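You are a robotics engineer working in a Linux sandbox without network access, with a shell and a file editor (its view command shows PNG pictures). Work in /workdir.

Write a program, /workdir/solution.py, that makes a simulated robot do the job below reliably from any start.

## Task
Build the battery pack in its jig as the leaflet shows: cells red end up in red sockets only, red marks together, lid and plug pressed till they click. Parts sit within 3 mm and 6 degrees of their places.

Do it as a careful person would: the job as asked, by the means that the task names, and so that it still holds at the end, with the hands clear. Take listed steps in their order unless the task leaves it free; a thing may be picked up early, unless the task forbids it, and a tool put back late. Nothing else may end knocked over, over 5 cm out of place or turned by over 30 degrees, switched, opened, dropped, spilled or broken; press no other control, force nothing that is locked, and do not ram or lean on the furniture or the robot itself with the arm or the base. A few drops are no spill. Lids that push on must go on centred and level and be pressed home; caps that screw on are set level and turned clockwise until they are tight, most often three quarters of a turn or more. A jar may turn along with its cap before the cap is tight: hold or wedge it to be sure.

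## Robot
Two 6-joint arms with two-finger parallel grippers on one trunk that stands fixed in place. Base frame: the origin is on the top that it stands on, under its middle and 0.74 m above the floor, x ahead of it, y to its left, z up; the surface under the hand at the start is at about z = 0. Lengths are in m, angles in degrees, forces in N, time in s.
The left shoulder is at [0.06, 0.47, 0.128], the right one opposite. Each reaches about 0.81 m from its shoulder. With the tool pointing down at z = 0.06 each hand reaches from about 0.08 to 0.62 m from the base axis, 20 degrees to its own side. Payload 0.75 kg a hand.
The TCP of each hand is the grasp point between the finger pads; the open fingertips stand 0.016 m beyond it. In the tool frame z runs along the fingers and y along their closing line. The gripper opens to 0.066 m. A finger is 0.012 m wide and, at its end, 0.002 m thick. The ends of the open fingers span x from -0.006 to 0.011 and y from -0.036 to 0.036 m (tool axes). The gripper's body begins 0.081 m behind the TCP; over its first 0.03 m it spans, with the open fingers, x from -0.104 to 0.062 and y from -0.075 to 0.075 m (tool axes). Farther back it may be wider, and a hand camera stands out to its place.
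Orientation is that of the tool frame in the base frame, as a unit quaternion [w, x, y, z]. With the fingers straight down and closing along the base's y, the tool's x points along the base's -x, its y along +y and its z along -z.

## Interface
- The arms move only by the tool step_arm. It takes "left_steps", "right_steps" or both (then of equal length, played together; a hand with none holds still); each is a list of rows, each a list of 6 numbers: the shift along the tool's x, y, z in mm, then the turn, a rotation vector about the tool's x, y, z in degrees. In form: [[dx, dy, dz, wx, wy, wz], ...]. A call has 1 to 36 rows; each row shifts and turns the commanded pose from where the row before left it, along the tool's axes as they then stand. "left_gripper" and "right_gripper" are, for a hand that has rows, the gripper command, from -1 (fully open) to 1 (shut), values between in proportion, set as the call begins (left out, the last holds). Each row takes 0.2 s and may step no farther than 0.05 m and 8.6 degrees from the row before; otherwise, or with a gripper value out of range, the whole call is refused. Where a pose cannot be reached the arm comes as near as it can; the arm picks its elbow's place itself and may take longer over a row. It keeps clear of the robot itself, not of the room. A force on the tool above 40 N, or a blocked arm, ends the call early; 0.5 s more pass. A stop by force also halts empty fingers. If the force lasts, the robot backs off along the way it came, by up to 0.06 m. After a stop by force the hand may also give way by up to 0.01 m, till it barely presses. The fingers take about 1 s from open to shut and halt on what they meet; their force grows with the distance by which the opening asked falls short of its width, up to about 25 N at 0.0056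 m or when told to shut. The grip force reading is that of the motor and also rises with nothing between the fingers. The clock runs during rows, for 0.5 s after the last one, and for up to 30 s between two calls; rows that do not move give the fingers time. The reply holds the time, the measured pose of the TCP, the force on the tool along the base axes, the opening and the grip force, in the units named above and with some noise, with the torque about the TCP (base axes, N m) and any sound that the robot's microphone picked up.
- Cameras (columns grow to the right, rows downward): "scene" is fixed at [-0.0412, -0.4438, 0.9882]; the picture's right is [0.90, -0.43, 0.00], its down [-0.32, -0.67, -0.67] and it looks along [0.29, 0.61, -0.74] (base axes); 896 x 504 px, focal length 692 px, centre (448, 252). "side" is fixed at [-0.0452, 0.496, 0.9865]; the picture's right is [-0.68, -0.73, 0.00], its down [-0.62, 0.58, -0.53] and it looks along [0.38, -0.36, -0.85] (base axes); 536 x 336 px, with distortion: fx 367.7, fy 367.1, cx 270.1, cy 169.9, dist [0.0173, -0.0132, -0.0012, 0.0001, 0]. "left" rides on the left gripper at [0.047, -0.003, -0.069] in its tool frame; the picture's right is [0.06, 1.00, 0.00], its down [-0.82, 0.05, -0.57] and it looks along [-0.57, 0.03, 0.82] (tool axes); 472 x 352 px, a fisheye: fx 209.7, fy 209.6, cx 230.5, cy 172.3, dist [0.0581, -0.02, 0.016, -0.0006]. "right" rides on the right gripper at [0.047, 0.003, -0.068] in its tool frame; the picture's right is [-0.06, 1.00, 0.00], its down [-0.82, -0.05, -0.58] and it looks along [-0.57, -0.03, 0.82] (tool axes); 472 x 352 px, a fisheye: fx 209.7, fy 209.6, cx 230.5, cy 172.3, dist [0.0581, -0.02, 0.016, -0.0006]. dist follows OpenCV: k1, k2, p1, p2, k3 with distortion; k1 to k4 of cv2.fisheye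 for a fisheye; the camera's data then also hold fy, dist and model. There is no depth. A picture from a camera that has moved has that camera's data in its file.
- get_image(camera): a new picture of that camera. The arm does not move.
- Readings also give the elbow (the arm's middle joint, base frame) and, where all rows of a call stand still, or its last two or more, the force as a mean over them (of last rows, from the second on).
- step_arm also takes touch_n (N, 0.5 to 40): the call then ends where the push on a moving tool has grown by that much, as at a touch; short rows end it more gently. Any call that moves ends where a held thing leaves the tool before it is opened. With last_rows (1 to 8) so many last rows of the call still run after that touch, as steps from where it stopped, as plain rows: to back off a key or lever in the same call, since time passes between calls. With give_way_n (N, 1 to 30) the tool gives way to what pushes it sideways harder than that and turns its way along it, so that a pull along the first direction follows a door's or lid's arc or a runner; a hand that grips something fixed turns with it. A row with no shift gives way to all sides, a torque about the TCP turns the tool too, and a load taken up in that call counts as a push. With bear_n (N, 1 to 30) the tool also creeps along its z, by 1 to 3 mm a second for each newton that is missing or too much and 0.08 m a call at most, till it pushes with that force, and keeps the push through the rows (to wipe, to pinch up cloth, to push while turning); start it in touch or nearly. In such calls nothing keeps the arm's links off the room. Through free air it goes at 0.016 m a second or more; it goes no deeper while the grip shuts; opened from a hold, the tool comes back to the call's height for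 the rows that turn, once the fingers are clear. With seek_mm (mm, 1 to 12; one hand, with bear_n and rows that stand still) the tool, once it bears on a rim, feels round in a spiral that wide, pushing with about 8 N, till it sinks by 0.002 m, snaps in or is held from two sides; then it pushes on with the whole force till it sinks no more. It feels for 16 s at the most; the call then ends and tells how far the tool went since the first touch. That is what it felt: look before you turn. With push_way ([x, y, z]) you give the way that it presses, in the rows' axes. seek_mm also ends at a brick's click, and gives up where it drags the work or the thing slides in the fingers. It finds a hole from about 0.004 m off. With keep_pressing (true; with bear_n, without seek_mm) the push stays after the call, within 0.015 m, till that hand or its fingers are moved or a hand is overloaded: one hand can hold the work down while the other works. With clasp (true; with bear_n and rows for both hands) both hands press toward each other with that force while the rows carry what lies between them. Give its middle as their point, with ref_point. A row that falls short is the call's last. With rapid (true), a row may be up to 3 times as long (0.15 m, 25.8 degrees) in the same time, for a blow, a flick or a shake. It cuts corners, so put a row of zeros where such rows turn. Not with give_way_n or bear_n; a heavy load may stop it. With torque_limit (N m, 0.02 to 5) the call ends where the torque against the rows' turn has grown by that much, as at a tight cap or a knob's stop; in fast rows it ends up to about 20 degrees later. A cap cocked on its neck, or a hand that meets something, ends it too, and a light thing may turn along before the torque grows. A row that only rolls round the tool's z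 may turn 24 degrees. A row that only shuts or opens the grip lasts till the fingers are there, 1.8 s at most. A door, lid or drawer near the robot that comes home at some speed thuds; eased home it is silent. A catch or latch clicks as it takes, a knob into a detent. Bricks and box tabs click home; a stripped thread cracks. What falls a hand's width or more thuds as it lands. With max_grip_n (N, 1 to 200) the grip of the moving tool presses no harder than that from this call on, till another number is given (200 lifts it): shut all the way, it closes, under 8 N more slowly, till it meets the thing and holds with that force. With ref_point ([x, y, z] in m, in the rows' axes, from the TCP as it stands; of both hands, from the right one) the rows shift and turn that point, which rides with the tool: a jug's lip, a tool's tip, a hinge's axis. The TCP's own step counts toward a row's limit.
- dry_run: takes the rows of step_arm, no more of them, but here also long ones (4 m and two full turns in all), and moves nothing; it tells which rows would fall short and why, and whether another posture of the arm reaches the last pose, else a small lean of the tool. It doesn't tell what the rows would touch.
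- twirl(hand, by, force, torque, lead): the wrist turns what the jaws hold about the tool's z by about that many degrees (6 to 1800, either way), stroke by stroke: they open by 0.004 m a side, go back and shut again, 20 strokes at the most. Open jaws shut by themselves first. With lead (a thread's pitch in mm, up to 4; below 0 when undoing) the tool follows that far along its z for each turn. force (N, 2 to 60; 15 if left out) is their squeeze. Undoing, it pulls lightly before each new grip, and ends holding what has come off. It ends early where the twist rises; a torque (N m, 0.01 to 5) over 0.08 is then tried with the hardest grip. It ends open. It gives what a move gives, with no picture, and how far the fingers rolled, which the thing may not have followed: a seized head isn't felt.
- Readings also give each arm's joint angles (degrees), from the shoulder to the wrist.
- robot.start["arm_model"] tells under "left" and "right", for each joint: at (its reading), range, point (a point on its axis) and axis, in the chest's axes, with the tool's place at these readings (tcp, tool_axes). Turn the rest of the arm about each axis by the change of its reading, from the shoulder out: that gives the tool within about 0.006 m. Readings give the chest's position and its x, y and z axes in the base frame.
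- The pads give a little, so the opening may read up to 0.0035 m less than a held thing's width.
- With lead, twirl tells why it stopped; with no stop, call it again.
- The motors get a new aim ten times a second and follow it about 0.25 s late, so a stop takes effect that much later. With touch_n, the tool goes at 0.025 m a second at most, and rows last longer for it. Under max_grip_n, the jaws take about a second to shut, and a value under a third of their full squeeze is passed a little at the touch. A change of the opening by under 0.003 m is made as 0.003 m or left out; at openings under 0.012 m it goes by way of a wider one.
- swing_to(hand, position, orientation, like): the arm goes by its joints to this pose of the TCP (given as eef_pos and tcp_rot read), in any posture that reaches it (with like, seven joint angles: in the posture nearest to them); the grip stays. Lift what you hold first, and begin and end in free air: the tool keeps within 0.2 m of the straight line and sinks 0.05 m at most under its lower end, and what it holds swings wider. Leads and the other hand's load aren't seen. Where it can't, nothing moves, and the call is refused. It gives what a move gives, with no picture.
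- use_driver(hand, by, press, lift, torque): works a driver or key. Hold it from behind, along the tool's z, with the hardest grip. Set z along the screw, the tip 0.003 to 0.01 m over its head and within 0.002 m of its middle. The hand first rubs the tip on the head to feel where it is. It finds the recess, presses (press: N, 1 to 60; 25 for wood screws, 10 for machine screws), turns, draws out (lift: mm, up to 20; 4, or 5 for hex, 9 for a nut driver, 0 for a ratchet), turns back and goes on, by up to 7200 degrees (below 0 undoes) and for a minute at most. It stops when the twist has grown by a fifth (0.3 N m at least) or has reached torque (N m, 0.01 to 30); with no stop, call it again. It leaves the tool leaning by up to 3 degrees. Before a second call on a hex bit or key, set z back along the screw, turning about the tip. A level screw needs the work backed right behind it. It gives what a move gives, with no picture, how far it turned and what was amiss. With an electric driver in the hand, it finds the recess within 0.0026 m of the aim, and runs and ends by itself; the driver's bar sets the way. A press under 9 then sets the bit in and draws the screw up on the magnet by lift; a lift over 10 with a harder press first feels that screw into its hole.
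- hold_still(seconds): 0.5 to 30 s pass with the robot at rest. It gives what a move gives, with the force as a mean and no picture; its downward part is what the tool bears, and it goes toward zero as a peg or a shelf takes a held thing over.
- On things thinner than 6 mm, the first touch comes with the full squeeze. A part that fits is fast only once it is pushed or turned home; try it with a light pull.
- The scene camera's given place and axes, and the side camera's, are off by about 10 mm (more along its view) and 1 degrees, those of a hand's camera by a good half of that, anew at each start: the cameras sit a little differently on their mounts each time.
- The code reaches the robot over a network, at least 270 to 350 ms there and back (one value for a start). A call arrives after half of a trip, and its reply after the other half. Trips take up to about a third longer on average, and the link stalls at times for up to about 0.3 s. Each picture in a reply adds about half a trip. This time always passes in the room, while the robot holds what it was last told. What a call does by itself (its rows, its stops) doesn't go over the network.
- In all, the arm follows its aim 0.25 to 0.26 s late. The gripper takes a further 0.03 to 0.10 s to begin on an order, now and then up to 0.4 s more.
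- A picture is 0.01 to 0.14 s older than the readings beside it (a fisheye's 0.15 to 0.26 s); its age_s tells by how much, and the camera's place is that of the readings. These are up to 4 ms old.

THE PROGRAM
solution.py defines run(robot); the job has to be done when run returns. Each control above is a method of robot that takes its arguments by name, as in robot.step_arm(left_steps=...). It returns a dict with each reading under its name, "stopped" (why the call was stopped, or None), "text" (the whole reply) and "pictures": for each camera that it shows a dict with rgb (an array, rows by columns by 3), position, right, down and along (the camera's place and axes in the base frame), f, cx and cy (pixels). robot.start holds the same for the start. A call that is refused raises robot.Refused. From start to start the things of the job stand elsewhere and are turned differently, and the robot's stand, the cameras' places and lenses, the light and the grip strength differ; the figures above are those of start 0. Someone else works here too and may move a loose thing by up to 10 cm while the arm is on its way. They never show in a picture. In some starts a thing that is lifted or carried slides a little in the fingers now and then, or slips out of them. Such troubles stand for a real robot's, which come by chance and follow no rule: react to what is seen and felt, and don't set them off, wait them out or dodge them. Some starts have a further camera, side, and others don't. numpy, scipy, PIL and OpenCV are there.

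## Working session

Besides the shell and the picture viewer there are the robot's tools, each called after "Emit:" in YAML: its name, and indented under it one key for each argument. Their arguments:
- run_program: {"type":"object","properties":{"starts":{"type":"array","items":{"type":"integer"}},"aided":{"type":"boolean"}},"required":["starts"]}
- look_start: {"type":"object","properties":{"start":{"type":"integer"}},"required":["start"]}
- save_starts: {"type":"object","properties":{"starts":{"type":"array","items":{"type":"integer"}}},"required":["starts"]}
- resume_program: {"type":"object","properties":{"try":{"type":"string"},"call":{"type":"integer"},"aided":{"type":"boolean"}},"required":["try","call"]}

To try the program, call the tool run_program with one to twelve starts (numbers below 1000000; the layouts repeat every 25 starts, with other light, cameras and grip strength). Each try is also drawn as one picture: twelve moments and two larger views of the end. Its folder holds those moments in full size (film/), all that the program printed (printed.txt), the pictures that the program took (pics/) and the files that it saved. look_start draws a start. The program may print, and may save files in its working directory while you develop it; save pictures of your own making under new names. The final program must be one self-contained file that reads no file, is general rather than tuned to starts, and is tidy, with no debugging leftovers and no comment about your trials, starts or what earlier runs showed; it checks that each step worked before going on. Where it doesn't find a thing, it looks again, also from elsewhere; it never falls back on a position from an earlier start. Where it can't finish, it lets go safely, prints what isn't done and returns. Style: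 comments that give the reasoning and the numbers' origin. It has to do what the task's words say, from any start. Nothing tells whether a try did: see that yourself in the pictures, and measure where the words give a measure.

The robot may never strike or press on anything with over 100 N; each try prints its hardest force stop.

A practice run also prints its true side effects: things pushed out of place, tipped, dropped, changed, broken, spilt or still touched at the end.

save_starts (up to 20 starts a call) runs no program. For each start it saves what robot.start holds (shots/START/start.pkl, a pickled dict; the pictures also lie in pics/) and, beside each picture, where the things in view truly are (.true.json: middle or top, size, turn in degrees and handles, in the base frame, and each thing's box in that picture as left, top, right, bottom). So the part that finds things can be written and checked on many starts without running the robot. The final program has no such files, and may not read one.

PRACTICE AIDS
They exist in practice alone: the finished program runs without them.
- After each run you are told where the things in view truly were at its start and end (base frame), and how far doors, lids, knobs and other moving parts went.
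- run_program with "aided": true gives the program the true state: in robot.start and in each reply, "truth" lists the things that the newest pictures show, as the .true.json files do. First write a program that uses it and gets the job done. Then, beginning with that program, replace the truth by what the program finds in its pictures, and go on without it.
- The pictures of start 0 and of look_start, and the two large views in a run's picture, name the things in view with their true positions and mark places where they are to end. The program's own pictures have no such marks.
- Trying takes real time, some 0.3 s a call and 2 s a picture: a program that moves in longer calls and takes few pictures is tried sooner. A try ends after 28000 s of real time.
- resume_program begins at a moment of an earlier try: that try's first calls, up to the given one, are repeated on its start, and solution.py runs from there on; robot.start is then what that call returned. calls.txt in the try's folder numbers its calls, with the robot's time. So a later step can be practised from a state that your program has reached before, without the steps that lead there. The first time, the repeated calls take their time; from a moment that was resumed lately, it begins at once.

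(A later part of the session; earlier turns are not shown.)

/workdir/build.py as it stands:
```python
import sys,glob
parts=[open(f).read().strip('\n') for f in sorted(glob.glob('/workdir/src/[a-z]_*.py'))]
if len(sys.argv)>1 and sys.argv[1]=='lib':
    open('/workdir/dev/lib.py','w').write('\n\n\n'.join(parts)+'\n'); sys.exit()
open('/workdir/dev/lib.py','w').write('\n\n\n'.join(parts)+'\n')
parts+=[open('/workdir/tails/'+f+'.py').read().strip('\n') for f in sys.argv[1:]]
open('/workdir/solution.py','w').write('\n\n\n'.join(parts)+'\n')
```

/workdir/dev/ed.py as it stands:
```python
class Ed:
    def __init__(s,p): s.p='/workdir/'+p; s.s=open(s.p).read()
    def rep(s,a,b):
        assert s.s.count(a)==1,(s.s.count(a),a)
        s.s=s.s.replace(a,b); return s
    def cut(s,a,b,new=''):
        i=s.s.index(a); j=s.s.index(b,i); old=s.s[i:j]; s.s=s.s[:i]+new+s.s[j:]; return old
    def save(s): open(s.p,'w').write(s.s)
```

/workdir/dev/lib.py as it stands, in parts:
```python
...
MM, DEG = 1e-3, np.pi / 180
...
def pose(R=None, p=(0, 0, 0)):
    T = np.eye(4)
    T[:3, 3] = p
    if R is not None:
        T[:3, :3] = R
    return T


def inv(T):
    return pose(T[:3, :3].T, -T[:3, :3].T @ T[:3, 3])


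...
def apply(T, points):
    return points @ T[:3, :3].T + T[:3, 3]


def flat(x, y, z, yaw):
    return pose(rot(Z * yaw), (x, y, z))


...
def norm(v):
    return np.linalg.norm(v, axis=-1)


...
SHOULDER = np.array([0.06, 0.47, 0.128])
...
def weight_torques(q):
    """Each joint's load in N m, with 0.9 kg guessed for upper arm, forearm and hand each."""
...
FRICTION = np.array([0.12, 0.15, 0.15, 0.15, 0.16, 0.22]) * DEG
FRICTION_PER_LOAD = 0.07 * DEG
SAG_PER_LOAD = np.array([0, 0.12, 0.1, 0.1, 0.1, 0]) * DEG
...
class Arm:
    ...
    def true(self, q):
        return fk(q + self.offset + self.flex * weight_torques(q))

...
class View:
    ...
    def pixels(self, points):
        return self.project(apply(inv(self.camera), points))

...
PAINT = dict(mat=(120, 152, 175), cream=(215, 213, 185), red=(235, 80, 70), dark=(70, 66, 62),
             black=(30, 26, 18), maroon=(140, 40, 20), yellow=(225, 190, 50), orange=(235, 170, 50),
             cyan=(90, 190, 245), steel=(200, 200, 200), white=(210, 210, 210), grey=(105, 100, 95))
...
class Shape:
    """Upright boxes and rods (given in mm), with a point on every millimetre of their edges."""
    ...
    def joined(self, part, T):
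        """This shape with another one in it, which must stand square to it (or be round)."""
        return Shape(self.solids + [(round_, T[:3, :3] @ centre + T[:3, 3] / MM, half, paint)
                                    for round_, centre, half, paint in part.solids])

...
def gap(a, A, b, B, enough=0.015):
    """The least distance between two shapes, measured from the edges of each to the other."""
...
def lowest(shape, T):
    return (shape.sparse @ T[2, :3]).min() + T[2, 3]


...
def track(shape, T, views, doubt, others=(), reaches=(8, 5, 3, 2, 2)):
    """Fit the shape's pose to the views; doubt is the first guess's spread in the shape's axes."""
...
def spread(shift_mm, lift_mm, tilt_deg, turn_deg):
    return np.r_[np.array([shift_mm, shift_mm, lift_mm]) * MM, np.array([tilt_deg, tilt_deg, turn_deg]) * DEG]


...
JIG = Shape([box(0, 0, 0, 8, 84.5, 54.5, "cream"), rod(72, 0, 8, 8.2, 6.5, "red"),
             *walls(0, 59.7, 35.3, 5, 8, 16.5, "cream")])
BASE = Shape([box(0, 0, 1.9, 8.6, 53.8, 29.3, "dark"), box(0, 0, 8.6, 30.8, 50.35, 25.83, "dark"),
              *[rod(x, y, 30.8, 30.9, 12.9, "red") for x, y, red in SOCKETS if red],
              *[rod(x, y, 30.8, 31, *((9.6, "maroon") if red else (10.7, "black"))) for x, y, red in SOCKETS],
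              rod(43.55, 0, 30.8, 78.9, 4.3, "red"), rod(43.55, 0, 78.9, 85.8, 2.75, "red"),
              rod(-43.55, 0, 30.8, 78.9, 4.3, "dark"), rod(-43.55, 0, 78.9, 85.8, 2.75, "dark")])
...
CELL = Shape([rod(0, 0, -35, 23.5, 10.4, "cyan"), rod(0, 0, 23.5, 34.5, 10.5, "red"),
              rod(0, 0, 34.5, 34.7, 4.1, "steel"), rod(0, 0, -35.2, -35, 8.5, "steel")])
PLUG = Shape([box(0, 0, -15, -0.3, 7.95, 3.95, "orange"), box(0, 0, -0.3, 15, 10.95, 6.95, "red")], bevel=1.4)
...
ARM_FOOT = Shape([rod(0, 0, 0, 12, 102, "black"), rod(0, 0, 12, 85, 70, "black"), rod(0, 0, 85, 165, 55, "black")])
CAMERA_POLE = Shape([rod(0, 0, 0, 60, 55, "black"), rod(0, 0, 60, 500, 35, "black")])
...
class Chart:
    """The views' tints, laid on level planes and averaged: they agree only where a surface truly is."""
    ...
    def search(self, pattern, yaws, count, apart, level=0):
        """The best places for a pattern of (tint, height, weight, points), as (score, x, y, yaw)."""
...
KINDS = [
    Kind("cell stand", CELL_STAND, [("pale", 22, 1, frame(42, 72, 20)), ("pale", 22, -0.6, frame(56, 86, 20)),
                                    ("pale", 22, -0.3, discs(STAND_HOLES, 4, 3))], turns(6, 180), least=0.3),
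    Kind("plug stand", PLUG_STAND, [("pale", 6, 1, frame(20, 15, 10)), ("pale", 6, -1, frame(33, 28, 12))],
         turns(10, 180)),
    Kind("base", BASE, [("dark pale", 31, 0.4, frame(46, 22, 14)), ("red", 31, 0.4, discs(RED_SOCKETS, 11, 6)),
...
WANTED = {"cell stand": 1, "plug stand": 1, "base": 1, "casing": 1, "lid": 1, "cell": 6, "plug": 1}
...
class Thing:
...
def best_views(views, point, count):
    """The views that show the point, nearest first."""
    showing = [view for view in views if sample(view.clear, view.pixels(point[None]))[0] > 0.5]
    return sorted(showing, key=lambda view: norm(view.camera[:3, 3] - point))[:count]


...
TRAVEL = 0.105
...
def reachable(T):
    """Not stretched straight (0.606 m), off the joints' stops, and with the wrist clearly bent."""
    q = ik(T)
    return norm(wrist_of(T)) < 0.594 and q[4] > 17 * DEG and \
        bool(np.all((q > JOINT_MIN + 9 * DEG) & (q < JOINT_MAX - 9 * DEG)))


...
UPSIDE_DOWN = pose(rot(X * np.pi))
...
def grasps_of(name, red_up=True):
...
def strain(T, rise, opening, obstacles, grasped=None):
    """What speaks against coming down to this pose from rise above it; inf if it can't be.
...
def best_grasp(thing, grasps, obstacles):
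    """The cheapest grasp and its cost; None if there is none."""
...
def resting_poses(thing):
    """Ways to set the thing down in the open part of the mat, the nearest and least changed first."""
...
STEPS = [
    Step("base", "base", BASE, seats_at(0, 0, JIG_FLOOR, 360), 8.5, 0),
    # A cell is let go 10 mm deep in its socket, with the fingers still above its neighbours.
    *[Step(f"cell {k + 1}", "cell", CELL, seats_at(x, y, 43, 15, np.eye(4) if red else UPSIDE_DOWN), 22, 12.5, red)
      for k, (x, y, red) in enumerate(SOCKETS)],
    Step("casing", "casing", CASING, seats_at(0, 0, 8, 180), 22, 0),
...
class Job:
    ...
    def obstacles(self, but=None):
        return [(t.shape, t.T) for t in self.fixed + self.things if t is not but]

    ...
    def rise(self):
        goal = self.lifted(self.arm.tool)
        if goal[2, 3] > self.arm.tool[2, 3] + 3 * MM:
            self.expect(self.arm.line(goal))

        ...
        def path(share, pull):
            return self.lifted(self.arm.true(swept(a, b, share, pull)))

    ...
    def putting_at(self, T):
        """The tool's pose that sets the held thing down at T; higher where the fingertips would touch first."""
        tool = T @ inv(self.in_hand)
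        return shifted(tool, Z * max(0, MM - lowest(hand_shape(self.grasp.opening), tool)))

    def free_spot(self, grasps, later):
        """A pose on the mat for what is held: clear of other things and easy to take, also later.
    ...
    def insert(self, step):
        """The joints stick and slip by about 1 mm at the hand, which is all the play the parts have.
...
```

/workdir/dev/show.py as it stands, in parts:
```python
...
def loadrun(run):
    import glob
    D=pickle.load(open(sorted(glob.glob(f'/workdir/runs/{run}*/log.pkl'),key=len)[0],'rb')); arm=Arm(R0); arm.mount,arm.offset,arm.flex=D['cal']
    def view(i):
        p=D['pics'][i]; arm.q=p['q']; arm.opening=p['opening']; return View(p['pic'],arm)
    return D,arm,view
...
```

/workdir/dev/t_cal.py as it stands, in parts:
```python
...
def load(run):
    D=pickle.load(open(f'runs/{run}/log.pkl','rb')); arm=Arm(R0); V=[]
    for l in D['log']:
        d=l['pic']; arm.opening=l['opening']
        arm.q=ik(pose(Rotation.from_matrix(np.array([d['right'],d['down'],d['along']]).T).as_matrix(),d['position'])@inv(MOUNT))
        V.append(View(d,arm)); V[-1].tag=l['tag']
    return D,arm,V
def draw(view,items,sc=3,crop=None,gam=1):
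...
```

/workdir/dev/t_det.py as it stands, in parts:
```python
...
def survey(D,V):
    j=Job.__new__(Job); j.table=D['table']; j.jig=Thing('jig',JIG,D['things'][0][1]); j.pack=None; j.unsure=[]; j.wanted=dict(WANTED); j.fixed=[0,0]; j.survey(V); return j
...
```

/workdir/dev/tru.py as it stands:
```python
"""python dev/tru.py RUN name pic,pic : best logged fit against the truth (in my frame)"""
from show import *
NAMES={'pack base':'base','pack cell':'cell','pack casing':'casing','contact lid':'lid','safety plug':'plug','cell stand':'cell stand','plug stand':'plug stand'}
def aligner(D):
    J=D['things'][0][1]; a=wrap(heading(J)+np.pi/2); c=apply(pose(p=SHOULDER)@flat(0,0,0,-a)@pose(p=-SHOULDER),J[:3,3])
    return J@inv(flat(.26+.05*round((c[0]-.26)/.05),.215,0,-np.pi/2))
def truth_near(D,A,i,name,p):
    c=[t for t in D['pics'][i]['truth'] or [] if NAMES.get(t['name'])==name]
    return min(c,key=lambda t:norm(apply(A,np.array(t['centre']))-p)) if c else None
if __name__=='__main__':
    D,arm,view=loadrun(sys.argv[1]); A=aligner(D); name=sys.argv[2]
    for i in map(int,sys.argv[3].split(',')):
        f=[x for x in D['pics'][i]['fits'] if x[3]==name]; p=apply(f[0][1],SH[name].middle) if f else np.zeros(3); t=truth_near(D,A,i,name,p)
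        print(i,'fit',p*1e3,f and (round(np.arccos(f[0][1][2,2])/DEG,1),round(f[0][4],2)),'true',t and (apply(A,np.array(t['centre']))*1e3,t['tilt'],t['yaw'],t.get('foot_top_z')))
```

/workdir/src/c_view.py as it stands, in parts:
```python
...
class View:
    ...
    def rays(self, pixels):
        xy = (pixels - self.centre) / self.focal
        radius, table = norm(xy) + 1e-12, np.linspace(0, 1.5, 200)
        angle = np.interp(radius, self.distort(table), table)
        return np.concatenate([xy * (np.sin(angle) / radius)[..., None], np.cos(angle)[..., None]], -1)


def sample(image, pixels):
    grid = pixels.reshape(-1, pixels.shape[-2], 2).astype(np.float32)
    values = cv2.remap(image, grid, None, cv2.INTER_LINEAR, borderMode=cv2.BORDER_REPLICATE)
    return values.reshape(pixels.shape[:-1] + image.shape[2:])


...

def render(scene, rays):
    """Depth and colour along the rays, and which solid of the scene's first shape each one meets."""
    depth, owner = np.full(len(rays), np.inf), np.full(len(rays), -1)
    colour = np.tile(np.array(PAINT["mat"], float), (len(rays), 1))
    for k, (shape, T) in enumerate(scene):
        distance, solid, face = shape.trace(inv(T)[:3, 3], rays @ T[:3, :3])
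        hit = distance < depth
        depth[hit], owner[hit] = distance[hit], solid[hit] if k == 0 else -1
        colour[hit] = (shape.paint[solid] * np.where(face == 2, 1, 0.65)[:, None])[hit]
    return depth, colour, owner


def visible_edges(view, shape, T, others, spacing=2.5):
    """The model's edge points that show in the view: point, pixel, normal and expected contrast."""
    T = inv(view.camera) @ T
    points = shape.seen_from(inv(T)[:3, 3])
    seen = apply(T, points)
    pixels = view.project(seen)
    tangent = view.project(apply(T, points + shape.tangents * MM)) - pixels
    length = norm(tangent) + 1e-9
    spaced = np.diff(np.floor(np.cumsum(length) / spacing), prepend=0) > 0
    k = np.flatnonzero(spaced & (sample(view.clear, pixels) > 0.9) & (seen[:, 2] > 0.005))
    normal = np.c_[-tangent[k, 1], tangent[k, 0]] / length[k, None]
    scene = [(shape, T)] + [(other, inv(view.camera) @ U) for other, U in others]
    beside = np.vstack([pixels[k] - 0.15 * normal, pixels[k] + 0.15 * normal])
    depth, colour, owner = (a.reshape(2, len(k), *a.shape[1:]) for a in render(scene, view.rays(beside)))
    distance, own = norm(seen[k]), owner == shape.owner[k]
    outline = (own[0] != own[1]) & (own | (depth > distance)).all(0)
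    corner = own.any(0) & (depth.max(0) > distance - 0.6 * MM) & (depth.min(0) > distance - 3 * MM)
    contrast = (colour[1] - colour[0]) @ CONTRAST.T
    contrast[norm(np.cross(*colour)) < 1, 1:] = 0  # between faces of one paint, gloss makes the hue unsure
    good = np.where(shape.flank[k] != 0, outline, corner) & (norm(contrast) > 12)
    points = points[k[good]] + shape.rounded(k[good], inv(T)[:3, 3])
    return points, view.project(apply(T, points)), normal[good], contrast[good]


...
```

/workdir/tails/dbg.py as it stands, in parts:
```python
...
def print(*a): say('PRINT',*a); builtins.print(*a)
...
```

```bash
cd /workdir && for s in 16 1 5 9 20; do echo "== $s"; grep -v "   fit\|  line\|SLID\|  call\|INSPECT" runs/022_start$s/log.txt | grep -v "^ SURVEY" | cut -c1-150 | awk '!seen[substr($0,1,58)]++' | tail -n +4 | grep -v "PICK.*firm.*tilt 0 cost" | head -26; done
```

```text
== 16
 DROP cell forced0.31 at [360.1 281.9 141.3]
PRINT cell 1: the held thing left the tool
 PICK cell [247.6 410.4  42.1] firm 21 40 tilt 1 cost 0.0 q [-18. -22. 142.   0.  61.  -3.]
STEP cell 2 t 299.5
 DROP cell forced0.30 at [339.8 139.5 139.3]
PRINT cell 2: the held thing left the tool
 TRUTH MISSED pack cell [0.159, -0.018, 0.011] tilt 90 yaw -151.0 pic 59
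 PICK cell [481.1 199.1  35.4] firm 21 40 tilt 1 cost 0.0 q [-33.  32.  72.  -0.  75.  -3.]
STEP cell 3 t 459.8
STEP cell 4 t 595.3
 PICK cell [353.  375.8  59. ] firm 21 40 tilt 1 cost 0.0 q [-18.  -4. 120.  -0.  63.  -2.]
 DROP cell forced0.07 at [368.  324.1 140.3]
PRINT cell 4: the held thing left the tool
STEP cell 5 t 840.7
STEP cell 6 t 924.4
PRINT cell 6: no cell is to be seen
PRINT Stopped: gave up on the cell 6.
PRINT Not done: cell 6, casing, lid, plug.
END t 1223.4 cpu 103
== 1
 PICK base [302.2 212.   53.6] firm 51.7 66 tilt 3 cost 1.1 q [-47.  11. 113.  -0.  59.  43.]
STEP cell 1 t 259.4
 DROP cell forced0.26 at [295.1 319.4 140.2]
PRINT cell 1: the held thing left the tool
 TRUTH odd pack cell [0.265, 0.476, 0.024] tilt 66 yaw 108.0 pic 55
STEP cell 2 t 391.7
 PICK cell [415.4 252.6  36.2] firm 21 40 tilt 1 cost 0.0 q [-31.  17.  97.  -0.  66.  -1.]
 DROP cell forced0.67 at [313.  212.  140.8]
PRINT cell 2: the held thing left the tool
 TRUTH MISSED pack cell [0.265, 0.476, 0.024] tilt 66 yaw 108.0 pic 77
 TRUTH MISSED pack cell [0.467, 0.225, 0.011] tilt 90 yaw 93.0 pic 77
STEP cell 3 t 529.9
STEP cell 4 t 590.1
 DROP cell forced0.10 at [308.3 332.8 140.4]
PRINT cell 4: the held thing left the tool
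 TRUTH odd pack cell [0.265, 0.478, 0.023] tilt 66 yaw 109.0 pic 107
 TRUTH odd pack cell [0.268, 0.407, 0.032] tilt 90 yaw 170.0 pic 107
 TRUTH odd pack cell [0.467, 0.225, 0.011] tilt 90 yaw 93.0 pic 107
 PICK cell [459.3 221.1  10.9] FETCH 21 40 tilt 24 cost 9.3 q [-33.  16. 114.  -1.  26. -38.]
 SETDOWN cell [439.8 160.3  10.5]
 PICK cell [439.8 160.3  10.5] FETCH 21 40 tilt 0 cost 9.2 q [-38.  31.  86.   0.  64.  22.]
PRINT cell 4: the cell is not where it was
 TRUTH MISSED pack cell [0.449, 0.164, 0.01] tilt 90 yaw 31.0 pic 123
 PICK cell [260.7 404.   33.2] FETCH 21 40 tilt 1 cost 10.5 q [-25. -15. 143.  -2.  51.  77.]
 SETDOWN cell [420.3 420.1  34.9]
STEP cell 5 t 869.5
== 5
 DROP cell forced0.52 at [350.3 225.  141.8]
PRINT cell 1: the held thing left the tool
 TRUTH odd pack cell [0.471, 0.339, 0.011] tilt 90 yaw 7.0 pic 36
STEP cell 2 t 284.1
 DROP cell forced0.57 at [375.3 216.9 140.4]
PRINT cell 2: the held thing left the tool
 TRUTH MISSED pack cell [0.484, 0.272, 0.011] tilt 90 yaw 119.0 pic 58
STEP cell 3 t 440.7
STEP cell 4 t 510.1
 DROP cell +5s ['rise', 'travel'] at [272.7 390.1 113.6]
PRINT cell 4: the held thing left the tool
Traceback (most recent call last):
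  File "solution.py", line 1703, in run
    try: _run(Spy(robot))
         ~~~~^^^^^^^^^^^^
  File "solution.py", line 1610, in run
    job.persist(step.label, functools.partial(job.mount, step))
    ~~~~~~~~~~~^^^^^^^^^^^^^^^^^^^^^^^^^^^^^^^^^^^^^^^^^^^^^^^^
  File "solution.py", line 1571, in persist
    return work(again)
  File "solution.py", line 1631, in g
    r=f(self,*a,**k)
  File "solution.py", line 1577, in mount
    if again and self.secure(step):
                 ~~~~~~~~~~~^^^^^^
  File "solution.py", line 1532, in secure
== 9
 PICK cell [211.  380.4  41.2] firm 21 40 tilt 1 cost 0.0 q [-31. -28. 146.   1.  62.  -2.]
 DROP cell forced0.58 at [293.  215.3 141.1]
PRINT cell 1: the held thing left the tool
 TRUTH odd pack cell [0.203, 0.261, 0.011] tilt 90 yaw -53.0 pic 36
STEP cell 2 t 273.5
 DROP cell forced0.20 at [237.3 251.1 141. ]
PRINT cell 2: the held thing left the tool
 TRUTH MISSED pack cell [0.189, 0.286, 0.011] tilt 90 yaw -89.0 pic 58
 TRUTH MISSED pack cell [0.217, 0.233, 0.011] tilt 90 yaw 132.0 pic 58
STEP cell 3 t 417.4
 PICK cell [472.8 285.8  38.3] firm 21 40 tilt 1 cost 0.1 q [-24.  23.  87.   0.  70.   6.]
 DROP cell +2s ['pick'] at [473.8 286.4  65.6]
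PRINT cell 3: the held thing left the tool
STEP cell 4 t 545.4
 DROP cell forced0.42 at [324.9 254.  140.9]
PRINT cell 4: the held thing left the tool
 TRUTH MISSED pack cell [0.19, 0.269, 0.01] tilt 90 yaw -89.0 pic 101
 TRUTH MISSED pack cell [0.174, 0.314, 0.011] tilt 90 yaw 50.0 pic 101
PRINT cell 4: no cell is to be seen
PRINT Stopped: gave up on the cell 4.
PRINT Not done: cell 4, cell 5, cell 6, casing, lid, plug.
END t 874.6 cpu 95
== 20
 DROP cell forced0.05 at [315.4 280.3 139.6]
PRINT cell 1: the held thing left the tool
STEP cell 2 t 264.8
 DROP cell forced0.32 at [308.6 387.6 140.6]
PRINT cell 2: the held thing left the tool
 TRUTH MISSED pack cell [0.732, 0.81, -0.729] tilt 90 yaw -172.0 pic 58
STEP cell 3 t 409.9
STEP cell 4 t 475.7
 PICK cell [367.4 391.4  41.2] firm 21 40 tilt 1 cost 0.0 q [-15.  -0. 120.   0.  60.   0.]
 DROP cell forced0.09 at [362.3 341.1 141. ]
PRINT cell 4: the held thing left the tool
STEP cell 5 t 619.5
 PICK cell [262.7 395.7  41.3] FETCH 21 40 tilt 70 cost 11.0 q [ 11.  23. 121. -32. 100. 160.]
 SETDOWN cell [220.  278.5  34.9]
 PICK cell [220.  278.5  34.9] FETCH 21 40 tilt 70 cost 11.0 q [ -80.   26.  117.   37.  100. -157.]
 SETDOWN cell [220.5 279.9  34.9]
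 PICK cell [220.5 279.9  34.9] FETCH 21 40 tilt 70 cost 11.0 q [ -80.   26.  117.   37.   99. -157.]
 SETDOWN cell [220.  279.9  34.9]
PRINT cell 5: the cell could not be brought into reach
 PICK cell [220.6 279.8  35.8] FETCH 21 40 tilt 70 cost 11.0 q [ -80.   26.  117.   38.   99. -158.]
 SETDOWN cell [220.1 279.5  34.9]
 PICK cell [220.1 279.5  34.9] FETCH 21 40 tilt 70 cost 11.0 q [ -80.   26.  117.   37.   99. -157.]
 SETDOWN cell [220.1 280.4  34.9]
 PICK cell [220.1 280.4  34.9] FETCH 21 40 tilt 70 cost 11.0 q [ -80.   26.  117.   37.   99. -157.]
 SETDOWN cell [220.1 280.   34.9]
 PICK cell [220.1 280.2  36.1] FETCH 21 40 tilt 70 cost 11.0 q [ -80.   25.  117.   37.   99. -158.]
```

```bash
cd /workdir && grep -A3 "in secure" runs/022_start5/log.txt | head -3; tail -12 runs/022_start5/log.txt | cut -c1-150; cat > dev/t_lie.py <<'EOF'
"""lying cells: pattern score and fit at the true place"""
from t_det import *
import re
def surveys(run):
    seen=set()
    for l in open(f'/workdir/runs/{run}/log.txt'):
        m=re.match(r' TRUTH (\w+) pack cell (\[.*\]) tilt (\d+) yaw (\S+) pic (\d+)',l)
        if m and m[2] not in seen and eval(m[2])[2]>0: seen.add(m[2]); yield np.array(eval(m[2])),int(m[3]),int(m[5]),m[1]
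if __name__=='__main__':
  ims=[]
  for run in ['022_start16','022_start1','022_start5','022_start9']:
    D,arm,view=loadrun(run); A=aligner(D)
    for c,tilt,last,w in surveys(run):
        c=apply(A,c); V=[view(i) for i in range(last-8,last+1)]; ch=Chart(V,D['table'],c[:2]-.06,c[:2]+.06); k=KINDS[7]
        lev=22 if c[2]>.02 else 0
        sc,x,y,yaw=ch.search(k.pattern,k.yaws,1,.02,lev)[0]; T=flat(x,y,lev*MM,yaw)@k.rest; vs=best_views(V,T[:3,3],4); f=track(k.shape,T,vs,k.doubt,[])
        print(run,w,c*1e3,tilt,'score',round(sc,2),(T[:3,3]-c)*1e3,'q',round(f.quality,2),f.count,len(vs),(f.T[:3,3]-c)*1e3)
        v=vs[0]; im=draw(v,[(CELL,f.T,[])],sc=2); px=(v.pixels(c[None])[0]*2).astype(int); im=np.pad(im,((90,90),(90,90),(0,0))); ims.append(im[px[1]:px[1]+180,px[0]:px[0]+180])
  while len(ims)%6: ims.append(ims[0]*0)
  cv2.imwrite('/tmp/s.png',np.vstack([np.hstack(ims[k:k+6]) for k in range(0,len(ims),6)])[...,::-1])
EOF
python dev/t_lie.py
```

```text
  File "solution.py", line 1532, in secure
    views, part, height = self.inspect(step)
                          ~~~~~~~~~~~~^^^^^^
    ~~~~~~~~~~~^^^
  File "solution.py", line 1295, in travel
    self.expect(self.arm.follow(lambda share: self.arm.joints(path(share, pull)), 0.04))
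                ~~~~~~~~~~~~~~~^^^^^^^^^^^^^^^^^^^^^^^^^^^^^^^^^^^^^^^^^^^^^^^^^^^^^^^^
  File "solution.py", line 256, in follow
    done = self.play(aims + [aims[-1]])
  File "solution.py", line 1729, in play
    say(' DROP',j.held.name,f'forced{share:.2f}','at',apply(self.tool@j.in_hand,j.held.shape.middle)*1e3)
                ^^^^^^^^^^^
AttributeError: 'NoneType' object has no attribute 'name'

END t 541.3 cpu 31
022_start16 MISSED [161.4 -21.1  11. ] 90 score 0.88 [ 4.   0.  -0.5] q 0.37 261 4 [ 1.9  3.1 -1.5]
022_start1 odd [258.5 474.4  24.5] 66 score 0.85 [-4.  6.  8.] q 0.35 153 2 [-5.1  6.4  5.6]
022_start1 MISSED [458.8 222.   11.1] 90 score 0.98 [ 4.   0.  -0.6] q 0.45 272 4 [ 0.6 -0.3 -0.3]
022_start1 odd [258.5 476.4  23.5] 66 score 0.83 [-4.  4.  9.] q 0.35 152 2 [-5.5  6.4  8.9]
022_start1 odd [261.  405.3  32.4] 90 score 0.85 [-2.   2.   0.1] q 0.71 239 3 [-0.2 -1.1  0.6]
022_start1 MISSED [440.4 161.2  10. ] 90 score 0.96 [ 0.  -4.   0.5] q 0.44 292 4 [-0.4 -0.9  1. ]
022_start5 odd [468.6 338.5  11.1] 90 score 0.92 [-2.  -2.  -0.6] q 0.54 251 4 [ 0.4  0.7 -0.1]
022_start5 MISSED [481.7 271.5  11.1] 90 score 0.97 [ 2.   2.  -0.6] q 0.36 223 4 [-0.3 -0.1  0.4]
022_start9 odd [202.3 250.5  11.1] 90 score 0.78 [-2.   0.  -0.6] q 0.46 193 3 [-0.8 -1.1 -0.8]
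022_start9 MISSED [189.2 275.9  11. ] 90 score 0.99 [ 0.   2.  -0.5] q 0.4 205 3 [-1.1 -0.7  0.2]
022_start9 MISSED [215.3 222.   11.1] 90 score 0.99 [-26.   52.   -0.6] q 0.4 204 3 [-27.1  52.9  -0.2]
022_start9 MISSED [189.6 258.9  10.1] 90 score 0.92 [0.  2.  0.4] q 0.41 201 3 [-1.5  0.4  0.5]
022_start9 MISSED [175.2 304.4  11. ] 90 score 0.96 [ 14.  -44.   -0.5] q 0.41 205 3 [ 12.8 -45.4  -0.6]
```

View /tmp/s.png

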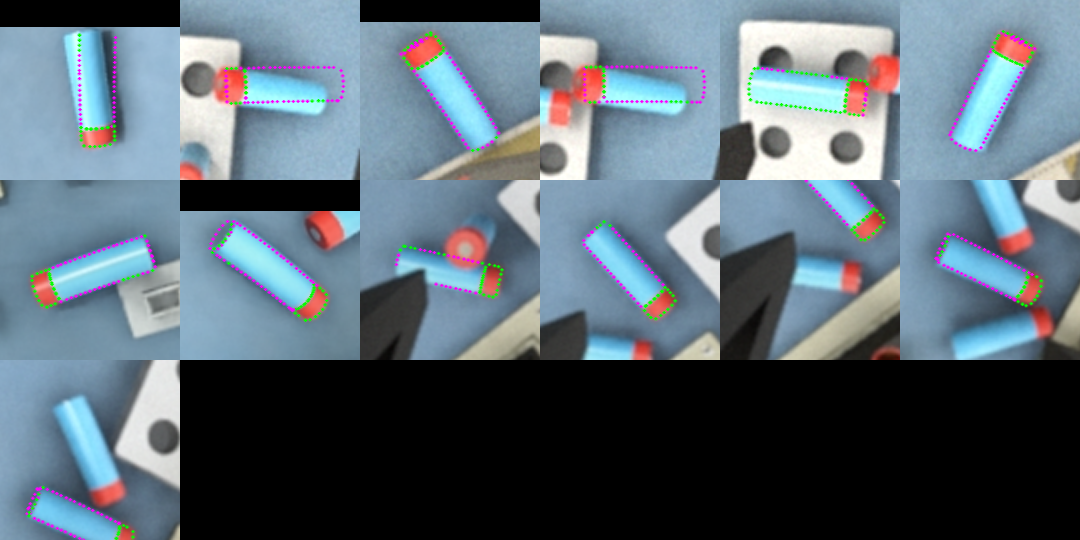

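```bash
cd /workdir && python - <<'EOF'
import sys; sys.path.insert(0,'dev')
from ed import Ed
e=Ed('src/c_view.py')
e.rep('''def render(scene, rays):
    """Depth and colour along the rays, and which solid of the scene's first shape each one meets."""
''','''def render(scene, rays, up):
    """Depth and colour along the rays, lit from above, and which solid of the first shape each one meets."""
''')
e.rep('''        colour[hit] = (shape.paint[solid] * np.where(face == 2, 1, 0.65)[:, None])[hit]
''','''        rise = np.abs(up @ T[:3, :3])
        light = np.where(shape.round[solid] & (face < 2), norm(rise[:2]), rise[face])
        colour[hit] = (shape.paint[solid] * (0.65 + 0.35 * light[:, None]))[hit]
''')
e.rep('''    beside = np.vstack([pixels[k] - 0.15 * normal, pixels[k] + 0.15 * normal])
    depth, colour, owner = (a.reshape(2, len(k), *a.shape[1:]) for a in render(scene, view.rays(beside)))
''','''    beside = view.rays(np.vstack([pixels[k] - 0.15 * normal, pixels[k] + 0.15 * normal]))
    depth, colour, owner = (a.reshape(2, len(k), *a.shape[1:]) for a in render(scene, beside, view.camera[2, :3]))
''')
e.save()
EOF
python build.py lib; python dev/t_lie.py; cat > dev/t_cyan.py <<'EOF'
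"""measured contrast across the flanks of cells (inside minus outside)"""
from t_det import *
import re
for run in sys.argv[1:]:
    D,arm,view=loadrun(run); out={}
    for i,p in enumerate(D['pics']):
        for n,T,o,name,q in p['fits']:
            if name!='cell' or q<.45: continue
            v=view(i); P,px,nr,c=visible_edges(v,CELL,T,[(shp(m),U) for m,U in o]); k=(P[:,2]<.02)&(P[:,2]>-.032)
            if k.sum()<8: continue
            ax=v.pixels(apply(T,P[k]*[0,0,1])); s=np.sign(((ax-px[k])*nr[k]).sum(1))[:,None]
            d=sample(v.contrast,px[k]+2*s*nr[k])-sample(v.contrast,px[k]-2*s*nr[k]); e=c[k]*s
            key=('up' if T[2,2]>.9 else 'down' if T[2,2]<-.9 else 'lying')+('H' if p['opening']<.025 else '')
            m=np.abs(e[:,1]+25)<12
            if m.sum()>4: out.setdefault(key,[]).append(np.r_[np.median(d[m],0),np.median(e[m],0),q])
    for k,a in out.items(): a=np.array(a); print(run,k,len(a),'meas',np.mean(a,0)[:3],'sd',np.std(a,0)[:3],'exp',np.mean(a,0)[3:6],'q',a[:,6].mean().round(2))
EOF
python dev/t_cyan.py 022_start1 022_start13 021_start12 022_start20
```

```text
022_start16 MISSED [161.4 -21.1  11. ] 90 score 0.88 [ 4.   0.  -0.5] q 0.79 263 4 [-1.5  1.7  0.7]
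022_start1 odd [258.5 474.4  24.5] 66 score 0.85 [-4.  6.  8.] q 0.59 153 2 [0.5 6.5 9.4]
022_start1 MISSED [458.8 222.   11.1] 90 score 0.98 [ 4.   0.  -0.6] q 0.89 268 4 [ 0.6 -0.4  1.4]
022_start1 odd [258.5 476.4  23.5] 66 score 0.83 [-4.  4.  9.] q 0.63 151 2 [0.5 5.7 9.4]
022_start1 odd [261.  405.3  32.4] 90 score 0.85 [-2.   2.   0.1] q 0.84 237 3 [-0.2 -1.2  1. ]
022_start1 MISSED [440.4 161.2  10. ] 90 score 0.96 [ 0.  -4.   0.5] q 0.91 292 4 [ 0.4 -0.3  1.9]
022_start5 odd [468.6 338.5  11.1] 90 score 0.92 [-2.  -2.  -0.6] q 0.82 255 4 [0.1 0.8 0.8]
022_start5 MISSED [481.7 271.5  11.1] 90 score 0.97 [ 2.   2.  -0.6] q 0.77 227 4 [-1.   0.   1.6]
022_start9 odd [202.3 250.5  11.1] 90 score 0.78 [-2.   0.  -0.6] q 0.74 193 3 [-0.7 -1.1 -0.7]
022_start9 MISSED [189.2 275.9  11. ] 90 score 0.99 [ 0.   2.  -0.5] q 0.88 205 3 [-1.  -0.8  0.6]
022_start9 MISSED [215.3 222.   11.1] 90 score 0.99 [-26.   52.   -0.6] q 0.88 205 3 [-27.2  53.1   0.6]
022_start9 MISSED [189.6 258.9  10.1] 90 score 0.92 [0.  2.  0.4] q 0.81 205 3 [-1.5 -0.2  1.2]
022_start9 MISSED [175.2 304.4  11. ] 90 score 0.96 [ 14.  -44.   -0.5] q 0.82 203 3 [ 12.9 -45.7   0.2]
022_start1 up 4 meas [ 12.4 -11.5 -13.2] sd [4.4 8.6 5.3] exp [-21.  -26.5 -23.5] q 0.75
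022_start1 upH 3 meas [  1.  -22.8 -19.3] sd [6.  8.1 7.5] exp [-21.  -26.5 -23.5] q 0.7
022_start1 downH 1 meas [-28.7 -54.3 -82.2] sd [0. 0. 0.] exp [-19.2 -27.9 -25. ] q 0.83
022_start1 down 2 meas [ 18.  -29.3 -24.4] sd [0.3 1.3 1. ] exp [-20.8 -26.7 -23.7] q 0.7
022_start13 up 8 meas [ 8.3 -2.7 -7. ] sd [6.4 9.6 5.9] exp [-20.8 -26.6 -23.6] q 0.77
022_start13 upH 4 meas [  1.5 -24.8 -29.4] sd [11.3 10.2 23.7] exp [-20.9 -26.6 -23.6] q 0.76
022_start13 downH 4 meas [-29.7 -16.9 -12. ] sd [2.2 1.7 1. ] exp [-21.  -26.5 -23.5] q 0.82
021_start12 up 8 meas [  7.6 -13.8  -8.9] sd [6.3 9.7 6.6] exp [-21.  -26.5 -23.5] q 0.76
021_start12 upH 1 meas [-3.3  4.6  3.9] sd [0. 0. 0.] exp [-20.9 -26.6 -23.6] q 0.78
022_start20 up 4 meas [  0.6 -11.5 -10.7] sd [3.2 6.8 5.6] exp [-21.1 -26.5 -23.5] q 0.81
022_start20 upH 1 meas [  1.8 -33.1 -26. ] sd [0. 0. 0.] exp [-20.4 -26.9 -24. ] q 0.89
022_start20 down 25 meas [ -9.1 -30.5 -32.5] sd [5.2 5.  6.5] exp [-20.9 -26.6 -23.6] q 0.87
022_start20 downH 46 meas [-27.2 -42.6 -69. ] sd [5.8 3.1 9.6] exp [-20.6 -26.8 -23.9] q 0.95
```

```bash
cd /workdir && cat > dev/t_cyan2.py <<'EOF'
"""refit logged cell fits with another cyan"""
from t_det import *
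import lib
res={}
for run in ['022_start1','022_start13','021_start12','021_start16','021_start22','021_start24','020_start18']:
    D,arm,view=loadrun(run); A=aligner(D)
    for i,p in enumerate(D['pics']):
        for n,T,o,name,q in p['fits']:
            if name!='cell' or abs(T[2,2])<.95: continue
            t=truth_near(D,A,i,'cell',T[:3,3])
            if not t or norm(apply(A,np.array(t['centre']))-T[:3,3])>.008 or 3<t['tilt']<177: continue
            c=apply(A,np.array(t['centre'])); v=view(i); held=p['opening']<.025
            key=('up' if T[2,2]>0 else 'down')+('H'+('low' if abs(T[1,3]-.215)<.04 and T[2,3]<.09 else '') if held else '')
            S=pose(np.eye(3) if T[2,2]>0 else UPSIDE_DOWN[:3,:3],c+np.random.randn(3)*[.001,.001,.0005]); row=[]
            for cy in ((90,190,245),(115,240,310)):
                PAINT['cyan']=cy; sh=Shape(CELL.solids); f=track(sh,S,[v],spread(1.5,.5,.5,1),[(Shape(shp(m).solids),U) for m,U in o],(5,3,2,2))
                fw=np.cross(Z,v.camera[:3,0]); fw/=norm(fw); row+=[f.quality,(f.T[:3,3]-c)@fw*1e3,(f.T[:3,3]-c)@np.cross(fw,Z)*1e3]
            res.setdefault(key,[]).append(row)
np.set_printoptions(precision=2)
for k,a in res.items(): a=np.array(a); print(k,len(a),'mean',a.mean(0),'sd',a.std(0),'q10',np.percentile(a[:,[0,3]],10,axis=0))
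EOF
python dev/t_cyan2.py
```

```text
down 86 mean [ 0.78 -0.16  0.41  0.81 -0.17  0.4 ] sd [0.1  0.79 0.61 0.11 0.78 0.62] q10 [0.67 0.69]
downH 52 mean [0.59 0.02 0.26 0.58 0.02 0.28] sd [0.23 0.87 0.67 0.22 0.87 0.67] q10 [0.2  0.24]
downHlow 60 mean [ 0.45 -0.01  0.36  0.44  0.02  0.36] sd [0.26 1.01 0.67 0.24 1.01 0.68] q10 [0.01 0.05]
up 94 mean [ 0.81 -0.17  0.27  0.84 -0.17  0.25] sd [0.08 0.71 0.69 0.06 0.72 0.68] q10 [0.72 0.76]
upHlow 69 mean [0.64 0.29 0.33 0.63 0.3  0.3 ] sd [0.26 1.02 0.64 0.26 0.97 0.63] q10 [0.05 0.04]
upH 53 mean [ 0.6  -0.02  0.31  0.64  0.01  0.31] sd [0.28 1.04 0.87 0.28 1.02 0.88] q10 [0.   0.03]
```

```bash
cd /workdir && awk '/STEP lid/,0' runs/022_start13/log.txt | grep -v "   fit\|^ SURVEY" | cut -c1-200 | head -60; python - <<'EOF'
import pickle
D=pickle.load(open('/workdir/runs/022_start13/log.pkl','rb')); last=None
for i,p in enumerate(D['pics']):
    for t in p['truth'] or []:
        if t['name']=='pack base' and (t['centre'],t['tilt'])!=last: last=(t['centre'],t['tilt']); print(i,p['t'],last)
EOF
```

```text
STEP lid t 1047.1
 PICK lid [240.1 -63.5  13.5] firm 58.8 66 tilt 9 cost 2.5 q [-75.  49.  53.   9.  78.  92.]
  line [-0.  -0.1  9.8  0.5  0.1  0.2] -> [-0.2  0.4  1.3 -0.1  0.1 -0.1] F [-0.4, -0.1, 3.1]
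  line [-0.2  0.4  1.3 -0.1  0.1 -0.1] -> [ 0.   0.2  0.1 -0.3 -0.1 -0.4] F [1.6, -3.0, 12.2]
 INSPECT True 1.4 [ 0.5 -0.   1.1] pic 163
  call t1153.7 {}  ['heard: snap'] open 0.0267 F [-2.3, 1.4, 17.5] 
 PRESS True 1158.8
 INSPECT True -0.7 [ 1.1 -0.1 -0.9] pic 165
STEP plug t 1164.8
 PICK plug [476.1 499.3   7.4] FETCH 30 42 tilt 7 cost 7.2 q [ 1. 23. 99.  8. 60. -3.]
 SLID plug +2s [-0.5 -1.   3.5 -0.9  1.6 -1. ] pic 177
 SETDOWN plug [474.4 497.9   7.8]
 PICK plug [474.4 497.9   7.8] FETCH 30 42 tilt 7 cost 7.2 q [ 0. 23. 99.  8. 60. -3.]
 SLID plug +2s [-0.6 -1.1  3.   2.2  2.4  0.1] pic 181
 SETDOWN plug [473.2 497.9   8.2]
 PICK plug [473.2 497.9   8.2] FETCH 30 42 tilt 7 cost 7.1 q [ 0. 23. 99.  8. 60. -2.]
 SLID plug +7s [-0.3 -1.   3.1 -1.1  1.6 -1.2] pic 186
 SETDOWN plug [473.3 500.2   8. ]
PRINT plug: the plug could not be brought into reach
 INSPECT False inf None pic 188
 PICK plug [474.4 501.    6.9] FETCH 30 42 tilt 8 cost 7.2 q [  0.  23. 100.   9.  59.  -3.]
 SLID plug +2s [-0.6 -1.   3.  -0.8  2.  -1.4] pic 200
 SETDOWN plug [473.5 501.    7.4]
 PICK plug [473.5 501.    7.4] FETCH 30 42 tilt 7 cost 7.2 q [  1.  23. 100.   8.  59.  -1.]
 SLID plug +2s [ 0.5 -0.8  1.5  4.1 -1.4  0.6] pic 204
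 SETDOWN plug [471.1 501.3   7.9]
 PICK plug [471.1 501.3   7.9] FETCH 30 42 tilt 7 cost 7.1 q [  1.  23. 100.   8.  59.   1.]
 SLID plug +2s [-0.4 -1.2  3.6 -1.8  1.7 -1.6] pic 208
 SETDOWN plug [471.  502.5   8.1]
PRINT plug: the plug could not be brought into reach
 INSPECT False inf None pic 211
 PICK plug [472.6 503.7   7. ] firm 21.9 40 tilt 37 cost 1.7 q [ 22.  33.  92. -33.  77. -48.]
  call t1550.9 {'left_gripper': 0.033333333333333326}  ['heard: thud'] open 0.0319 F [7.4, 2.5, -0.1] 
 DROP plug forced0.04 at [456.6 477.3 125.6]
PRINT plug: the held thing left the tool
 INSPECT False inf None pic 225
 PICK plug [472.4 503.7   7. ] firm 21.9 40 tilt 30 cost 2.0 q [ 20.  29.  96. -30.  70. -51.]
  line [ 0.1  0.3 10.5 -0.1  0.4  0.2] -> [ 1.7 -0.2  7.7 -0.3 -0.5 -0.1] F [-2.0, 2.3, 10.2]
  call t1656.3 {'bear_n': 18, 'seek_mm': 2}  ['the left tool went since the first touch: [0.0007, -0.0005, 0.0]'] open 0.0209 F [3.1, -3.1, 7.2] [ 2.6 -0.8  7.6 -0.1 -0.9 -1. ]
  line [ 0.3  0.1  9.6 -0.3  0.5 -0. ] -> [ 0.2  0.1  7.9 -0.1 -0.6  0.3] F [-2.6, 2.6, 12.3]
  call t1680.9 {'bear_n': 18, 'seek_mm': 2}  ['the left tool went since the first touch: [-0.0017, 0.0007, -0.0065]'] open 0.0209 F [-4.4, 1.8, 10.9] [-1.3  0.7  1.6 -0.2 -1.3  0.1]
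  call t1682.9 {}  ['heard: snap'] open 0.0209 F [-0.2, -1.4, -6.9] [-1.6  0.5  0.8  0.2  1.2  0.9]
  line [ 1.8  0.1 10.9 -0.3 -0.6  0. ] -> [ 2.8  1.1  5.7 -0.1 -0.6  0.3] F [-4.2, 2.8, 7.8]
 INSPECT False 8.0 [-1.9  0.3  7.9] pic 243
PRINT The battery pack is built.
END t 1710.0 cpu 75
0 1.9 ([0.247, 0.079, 0.043], 0)
17 79.4 ([0.246, 0.08, 0.071], 0)
18 86.7 ([0.359, 0.215, 0.144], 0)
19 108.1 ([0.359, 0.215, 0.063], 0)
20 112.4 ([0.36, 0.214, 0.052], 1)
21 120.3 ([0.36, 0.215, 0.051], 0)
42 252.5 ([0.359, 0.215, 0.052], 1)
43 261.3 ([0.36, 0.215, 0.051], 0)
64 395.7 ([0.359, 0.215, 0.051], 0)
101 669.9 ([0.36, 0.215, 0.051], 0)
242 1703.7 ([0.36, 0.219, 0.055], 4)
```

```bash
cd /workdir && awk '/STEP plug/,0' runs/022_start13/log.txt | grep  "fit plug\|SURVEY" | cut -c1-200 | head -12; python dev/show.py 022_start13 175,176,177,178,222,223 2 3 240; python dev/tru.py 022_start13 plug 175,176,177,178,179,222 | sed 's/np.float64//g; s/array//g'; grep -A3 "STEP plug" runs/017_start13/log.txt | cut -c1-250 | grep PICK
```

```text
 SURVEY pic 174 jig [359 210   8]; pack [361 209  58]; cell stand [321 368  11]; plug stand [487 367   6]; plug [476 499   7]; leaflet [665 227 128]
   fit plug pic175 q0.82 n49 [-0.2  0.6  0.6 -0.1  0.3 -1.1] at [475.9 499.9   8. ]
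   fit plug pic176 q0.74 n81 [-1.3 -0.7 -0.2  0.3 -0.1  0.7] at [474.6 499.3   7.8]
   fit plug(held) pic177 q0.51 n93 [-0.8 -0.4  0.  -0.   0.  -0.1] at [473.5 499.2  38.4]
   fit plug pic177 q0.57 n93 [-0.4 -0.6 -1.6 -4.  -0.7 -0.4] at [473.9 499.   36.7]
   fit plug pic177 q0.74 n72 [ 0.3 -0.6  2.4  1.   1.5  1.1] at [474.7 499.   34.8]
   fit plug(held) pic178 q0.74 n73 [-0.  -0.   0.1 -0.   0.   0.1] at [474.3 500.2 129.5]
   fit plug pic178 q0.55 n92 [-0.2  0.1  0.7 -3.6  0.7 -0.8] at [474.1 500.4 130.1]
   fit plug pic178 q0.58 n90 [ 0.6  1.   4.8 -0.1  2.9  0.2] at [474.9 501.2 128.2]
   fit plug pic179 q0.84 n50 [ 0.1  1.4  0.8 -0.6  0.4 -1.7] at [474.4 499.3   8.7]
   fit plug pic180 q0.76 n82 [-1.2 -0.6 -0.4  0.2 -0.1  0.7] at [473.2 498.7   8.2]
   fit plug(held) pic181 q0.47 n93 [-0.6 -0.3 -0.   0.  -0.  -0. ] at [473.4 496.6  38.6]
175 fit [475.9  499.94   8.03] ((83.4), (0.82)) true (([474.51, 501.27,   6.87]), 90, -180.0, [0.0, 0.014])
176 fit [474.64 499.28   7.81] ((83.1), (0.74)) true (([474.51, 501.27,   6.87]), 90, -180.0, [0.0, 0.014])
177 fit [474.67 498.99  34.79] ((82.4), (0.74)) true (([473.51, 501.29,  36.87]), 90, -180.0, [0.03, 0.044])
178 fit [474.28 500.2  129.52] ((82.9), (0.74)) true (([471.55, 503.33, 130.87]), 91, 180.0, [0.124, 0.139])
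179 fit [474.42 499.33   8.65] ((83.7), (0.84)) true (([473.51, 501.29,   6.87]), 90, 179.0, [0.0, 0.014])
222 fit [472.07 502.87   7.07] ((91.6), (0.84)) true (([470.56, 505.32,   6.87]), 90, 176.0, [0.0, 0.014])
 PICK plug [476.4 499.8   7. ] firm 21.6 40 tilt 40 cost 1.4 q [ 23.  33.  94. -38.  75. -49.]
```

```bash
cd /workdir && cat > dev/t_tmp.py <<'EOF'
from t_det import *
import time
D,arm,view=loadrun('022_start13')
V=[view(i) for i in range(166,175)]
j=Job.__new__(Job); j.table=D['table']; j.jig=Thing('jig',JIG,D['things'][0][1]); j.unsure=[]; j.fixed=[Thing("foot", ARM_FOOT, pose(p=SHOULDER * [1, 1, 0])),Thing("pole", CAMERA_POLE, pose(p=X * 0.035))]
sh=functools.reduce(lambda s,st:s.joined(st.shape,st.seats[0]),STEPS[1:9],BASE); j.pack=Thing('pack',sh,j.jig.T@STEPS[0].seats[0])
j.wanted=dict(WANTED,base=0,cell=0,casing=0,lid=0); j.survey(V)
np.set_printoptions(precision=3)
p=[t for t in j.things if t.name=='plug'][0]; print(p.T)
g,c=best_grasp(p,grasps_of('plug'),j.obstacles(p)); print(g.firm,g.width,c)
j.held,j.grasp,j.in_hand,j.origin=p,g,inv(g.T),p.T
n=[0,0,0,0]
for T in resting_poses(p)[:3000]:
    tool=j.putting_at(T); fall=(tool@j.in_hand-T)[2,3]/MM; n[0]+=1; n[1]+=fall<5; n[2]+=fall<5 and reachable(tool)
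    if n[0]<3: print(fall,tool)
print(n)
ch=Chart(V,j.table,(.43,.46),(.52,.54))
for k in KINDS[8:]:
    sc,x,y,yaw=ch.search(k.pattern,k.yaws,1,.02)[0]; T=flat(x,y,0,yaw)@k.rest; vs=best_views(V,T[:3,3],4); f=track(k.shape,T,vs,k.doubt,[]); print(round(sc,2),len(vs),round(f.quality,2),f.T[2,:],lowest(PLUG,f.T))
EOF
python dev/t_tmp.py
```

```text
[[-0.998 -0.052  0.02   0.477]
 [ 0.019  0.015  1.     0.5  ]
 [-0.052  0.999 -0.014  0.006]
 [ 0.     0.     0.     1.   ]]
True 21.9 2.7185629564939076
1.734723475976807e-15 [[-0.    -1.    -0.     0.48 ]
 [-0.819  0.    -0.574  0.457]
 [ 0.574  0.    -0.819  0.015]
 [ 0.     0.     0.     1.   ]]
1.734723475976807e-15 [[-0.    -1.    -0.     0.46 ]
 [-0.819  0.    -0.574  0.457]
 [ 0.574  0.    -0.819  0.015]
 [ 0.     0.     0.     1.   ]]
[3000, np.int64(1632), np.int64(1431), 0]
0.96 4 0.94 [-0.052  0.999 -0.014  0.006] -0.0012627600695045045
0.94 4 0.53 [0.986 0.096 0.137 0.01 ] -0.0014415662415106015
0.91 4 0.95 [ 0.061  0.998 -0.004  0.006] -0.0013416746056091255
0.91 4 0.76 [-0.665  0.742  0.088  0.007] -0.004893983449436149
```

```bash
cd /workdir && cat > /tmp/add.py <<'EOF'
F=lambda i:[f for f in D['pics'][i]['fits'] if f[3]=='plug'][0][1]
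p.T=F(175); print(p.T); g,c=best_grasp(p,grasps_of('plug'),j.obstacles(p)); print(g.firm,g.width,c)
j.grasp=g; j.origin=p.T; p.T=F(177); j.in_hand=inv(arm.true(D['pics'][177]['q']))@p.T; print(j.in_hand)
obs=j.obstacles(p); firm=[g for g in grasps_of('plug') if g.firm and g.cost<1]; k=0
for T in resting_poses(p)[:3000]:
    tool=j.putting_at(T); fall=(tool@j.in_hand-T)[2,3]/MM
    if fall<5 and reachable(tool):
        room=min(gap(p.shape,T,*o,.02) for o in obs); s=strain(tool,TRAVEL,g.opening,obs); k+=1
        if k<6: print(T[:2,3],fall,room,s,best_grasp(Thing('plug',PLUG,T),firm,obs)[1])
print(k, j.free_spot(grasps_of('plug'),[]))
EOF
head -9 dev/t_tmp.py > /tmp/h.py; cat /tmp/h.py /tmp/add.py > dev/t_tmp.py; python dev/t_tmp.py
```

```text
[[-0.998 -0.052  0.02   0.477]
 [ 0.019  0.015  1.     0.5  ]
 [-0.052  0.999 -0.014  0.006]
 [ 0.     0.     0.     1.   ]]
[[ 0.379  0.925  0.021  0.476]
 [-0.114  0.024  0.993  0.5  ]
 [ 0.918 -0.379  0.114  0.008]
 [ 0.     0.     0.     1.   ]]
False 30 7.152719342512079
[[-0.368 -0.93   0.014  0.004]
 [-0.01   0.019  1.    -0.001]
 [-0.93   0.368 -0.017  0.016]
 [ 0.     0.     0.     1.   ]]Traceback (most recent call last):
  File "/workdir/dev/t_tmp.py", line 19, in <module>
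    print(k, j.free_spot(grasps_of('plug'),[]))
             ~~~~~~~~~~~^^^^^^^^^^^^^^^^^^^^^^
  File "/workdir/dev/lib.py", line 1347, in free_spot
    thing, obstacles = self.held, self.obstacles(self.held)
                       ^^^^^^^^^
AttributeError: 'Job' object has no attribute 'held'
```

```bash
cd /workdir && cat > dev/fric.py <<'EOF'
"""per start: friction scale per joint from free moves (aim - q against way)"""
from lib import *
import pickle,glob,sys
np.set_printoptions(precision=2,suppress=True,linewidth=200)
for r in sorted(glob.glob(f'/workdir/runs/{sys.argv[1]}*/log.pkl')):
    L=pickle.load(open(r,'rb'))['lags']; K=[];S=[];N=[]
    for j in range(6):
        A=[];b=[]
        for l in L:
            if l['ok'] and not l['o'] and not {'feel_in','plug_in','press','insert'}&set(l['by'][:2]) and abs(l['q'][j]-l['q0'][j])>.8*DEG:
                w=weight_torques(l['q'])[j]; A.append([(FRICTION[j]+FRICTION_PER_LOAD*abs(w))*l['way'][j],1]); b.append(l['aim'][j]-l['q'][j]+SAG_PER_LOAD[j]*w)
        x=np.linalg.lstsq(np.array(A),np.array(b),rcond=None)[0]; K.append(x[0]); S.append(np.std(np.array(A)@x-b)/DEG)
    print(r.split('/')[3],'k',np.array(K),'resid',np.array(S))
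EOF
python dev/fric.py 022
```

```text
022_start1 k [0.97 1.01 0.85 0.62 1.05 0.23] resid [0.15 0.19 0.25 0.21 0.22 0.23]
022_start13 k [1.1  1.05 0.85 1.02 1.25 0.54] resid [0.16 0.22 0.28 0.3  0.23 0.32]
022_start16 k [1.31 1.04 0.85 0.73 1.1  0.47] resid [0.13 0.15 0.2  0.18 0.21 0.22]
022_start20 k [0.74 1.08 0.95 0.67 1.16 0.69] resid [0.14 0.14 0.2  0.13 0.17 0.2 ]
022_start5 k [0.9  0.99 0.75 0.52 1.43 0.47] resid [0.14 0.15 0.18 0.12 0.18 0.22]
022_start9 k [1.17 1.01 0.94 0.12 1.1  0.28] resid [0.17 0.19 0.27 0.1  0.22 0.25]
```

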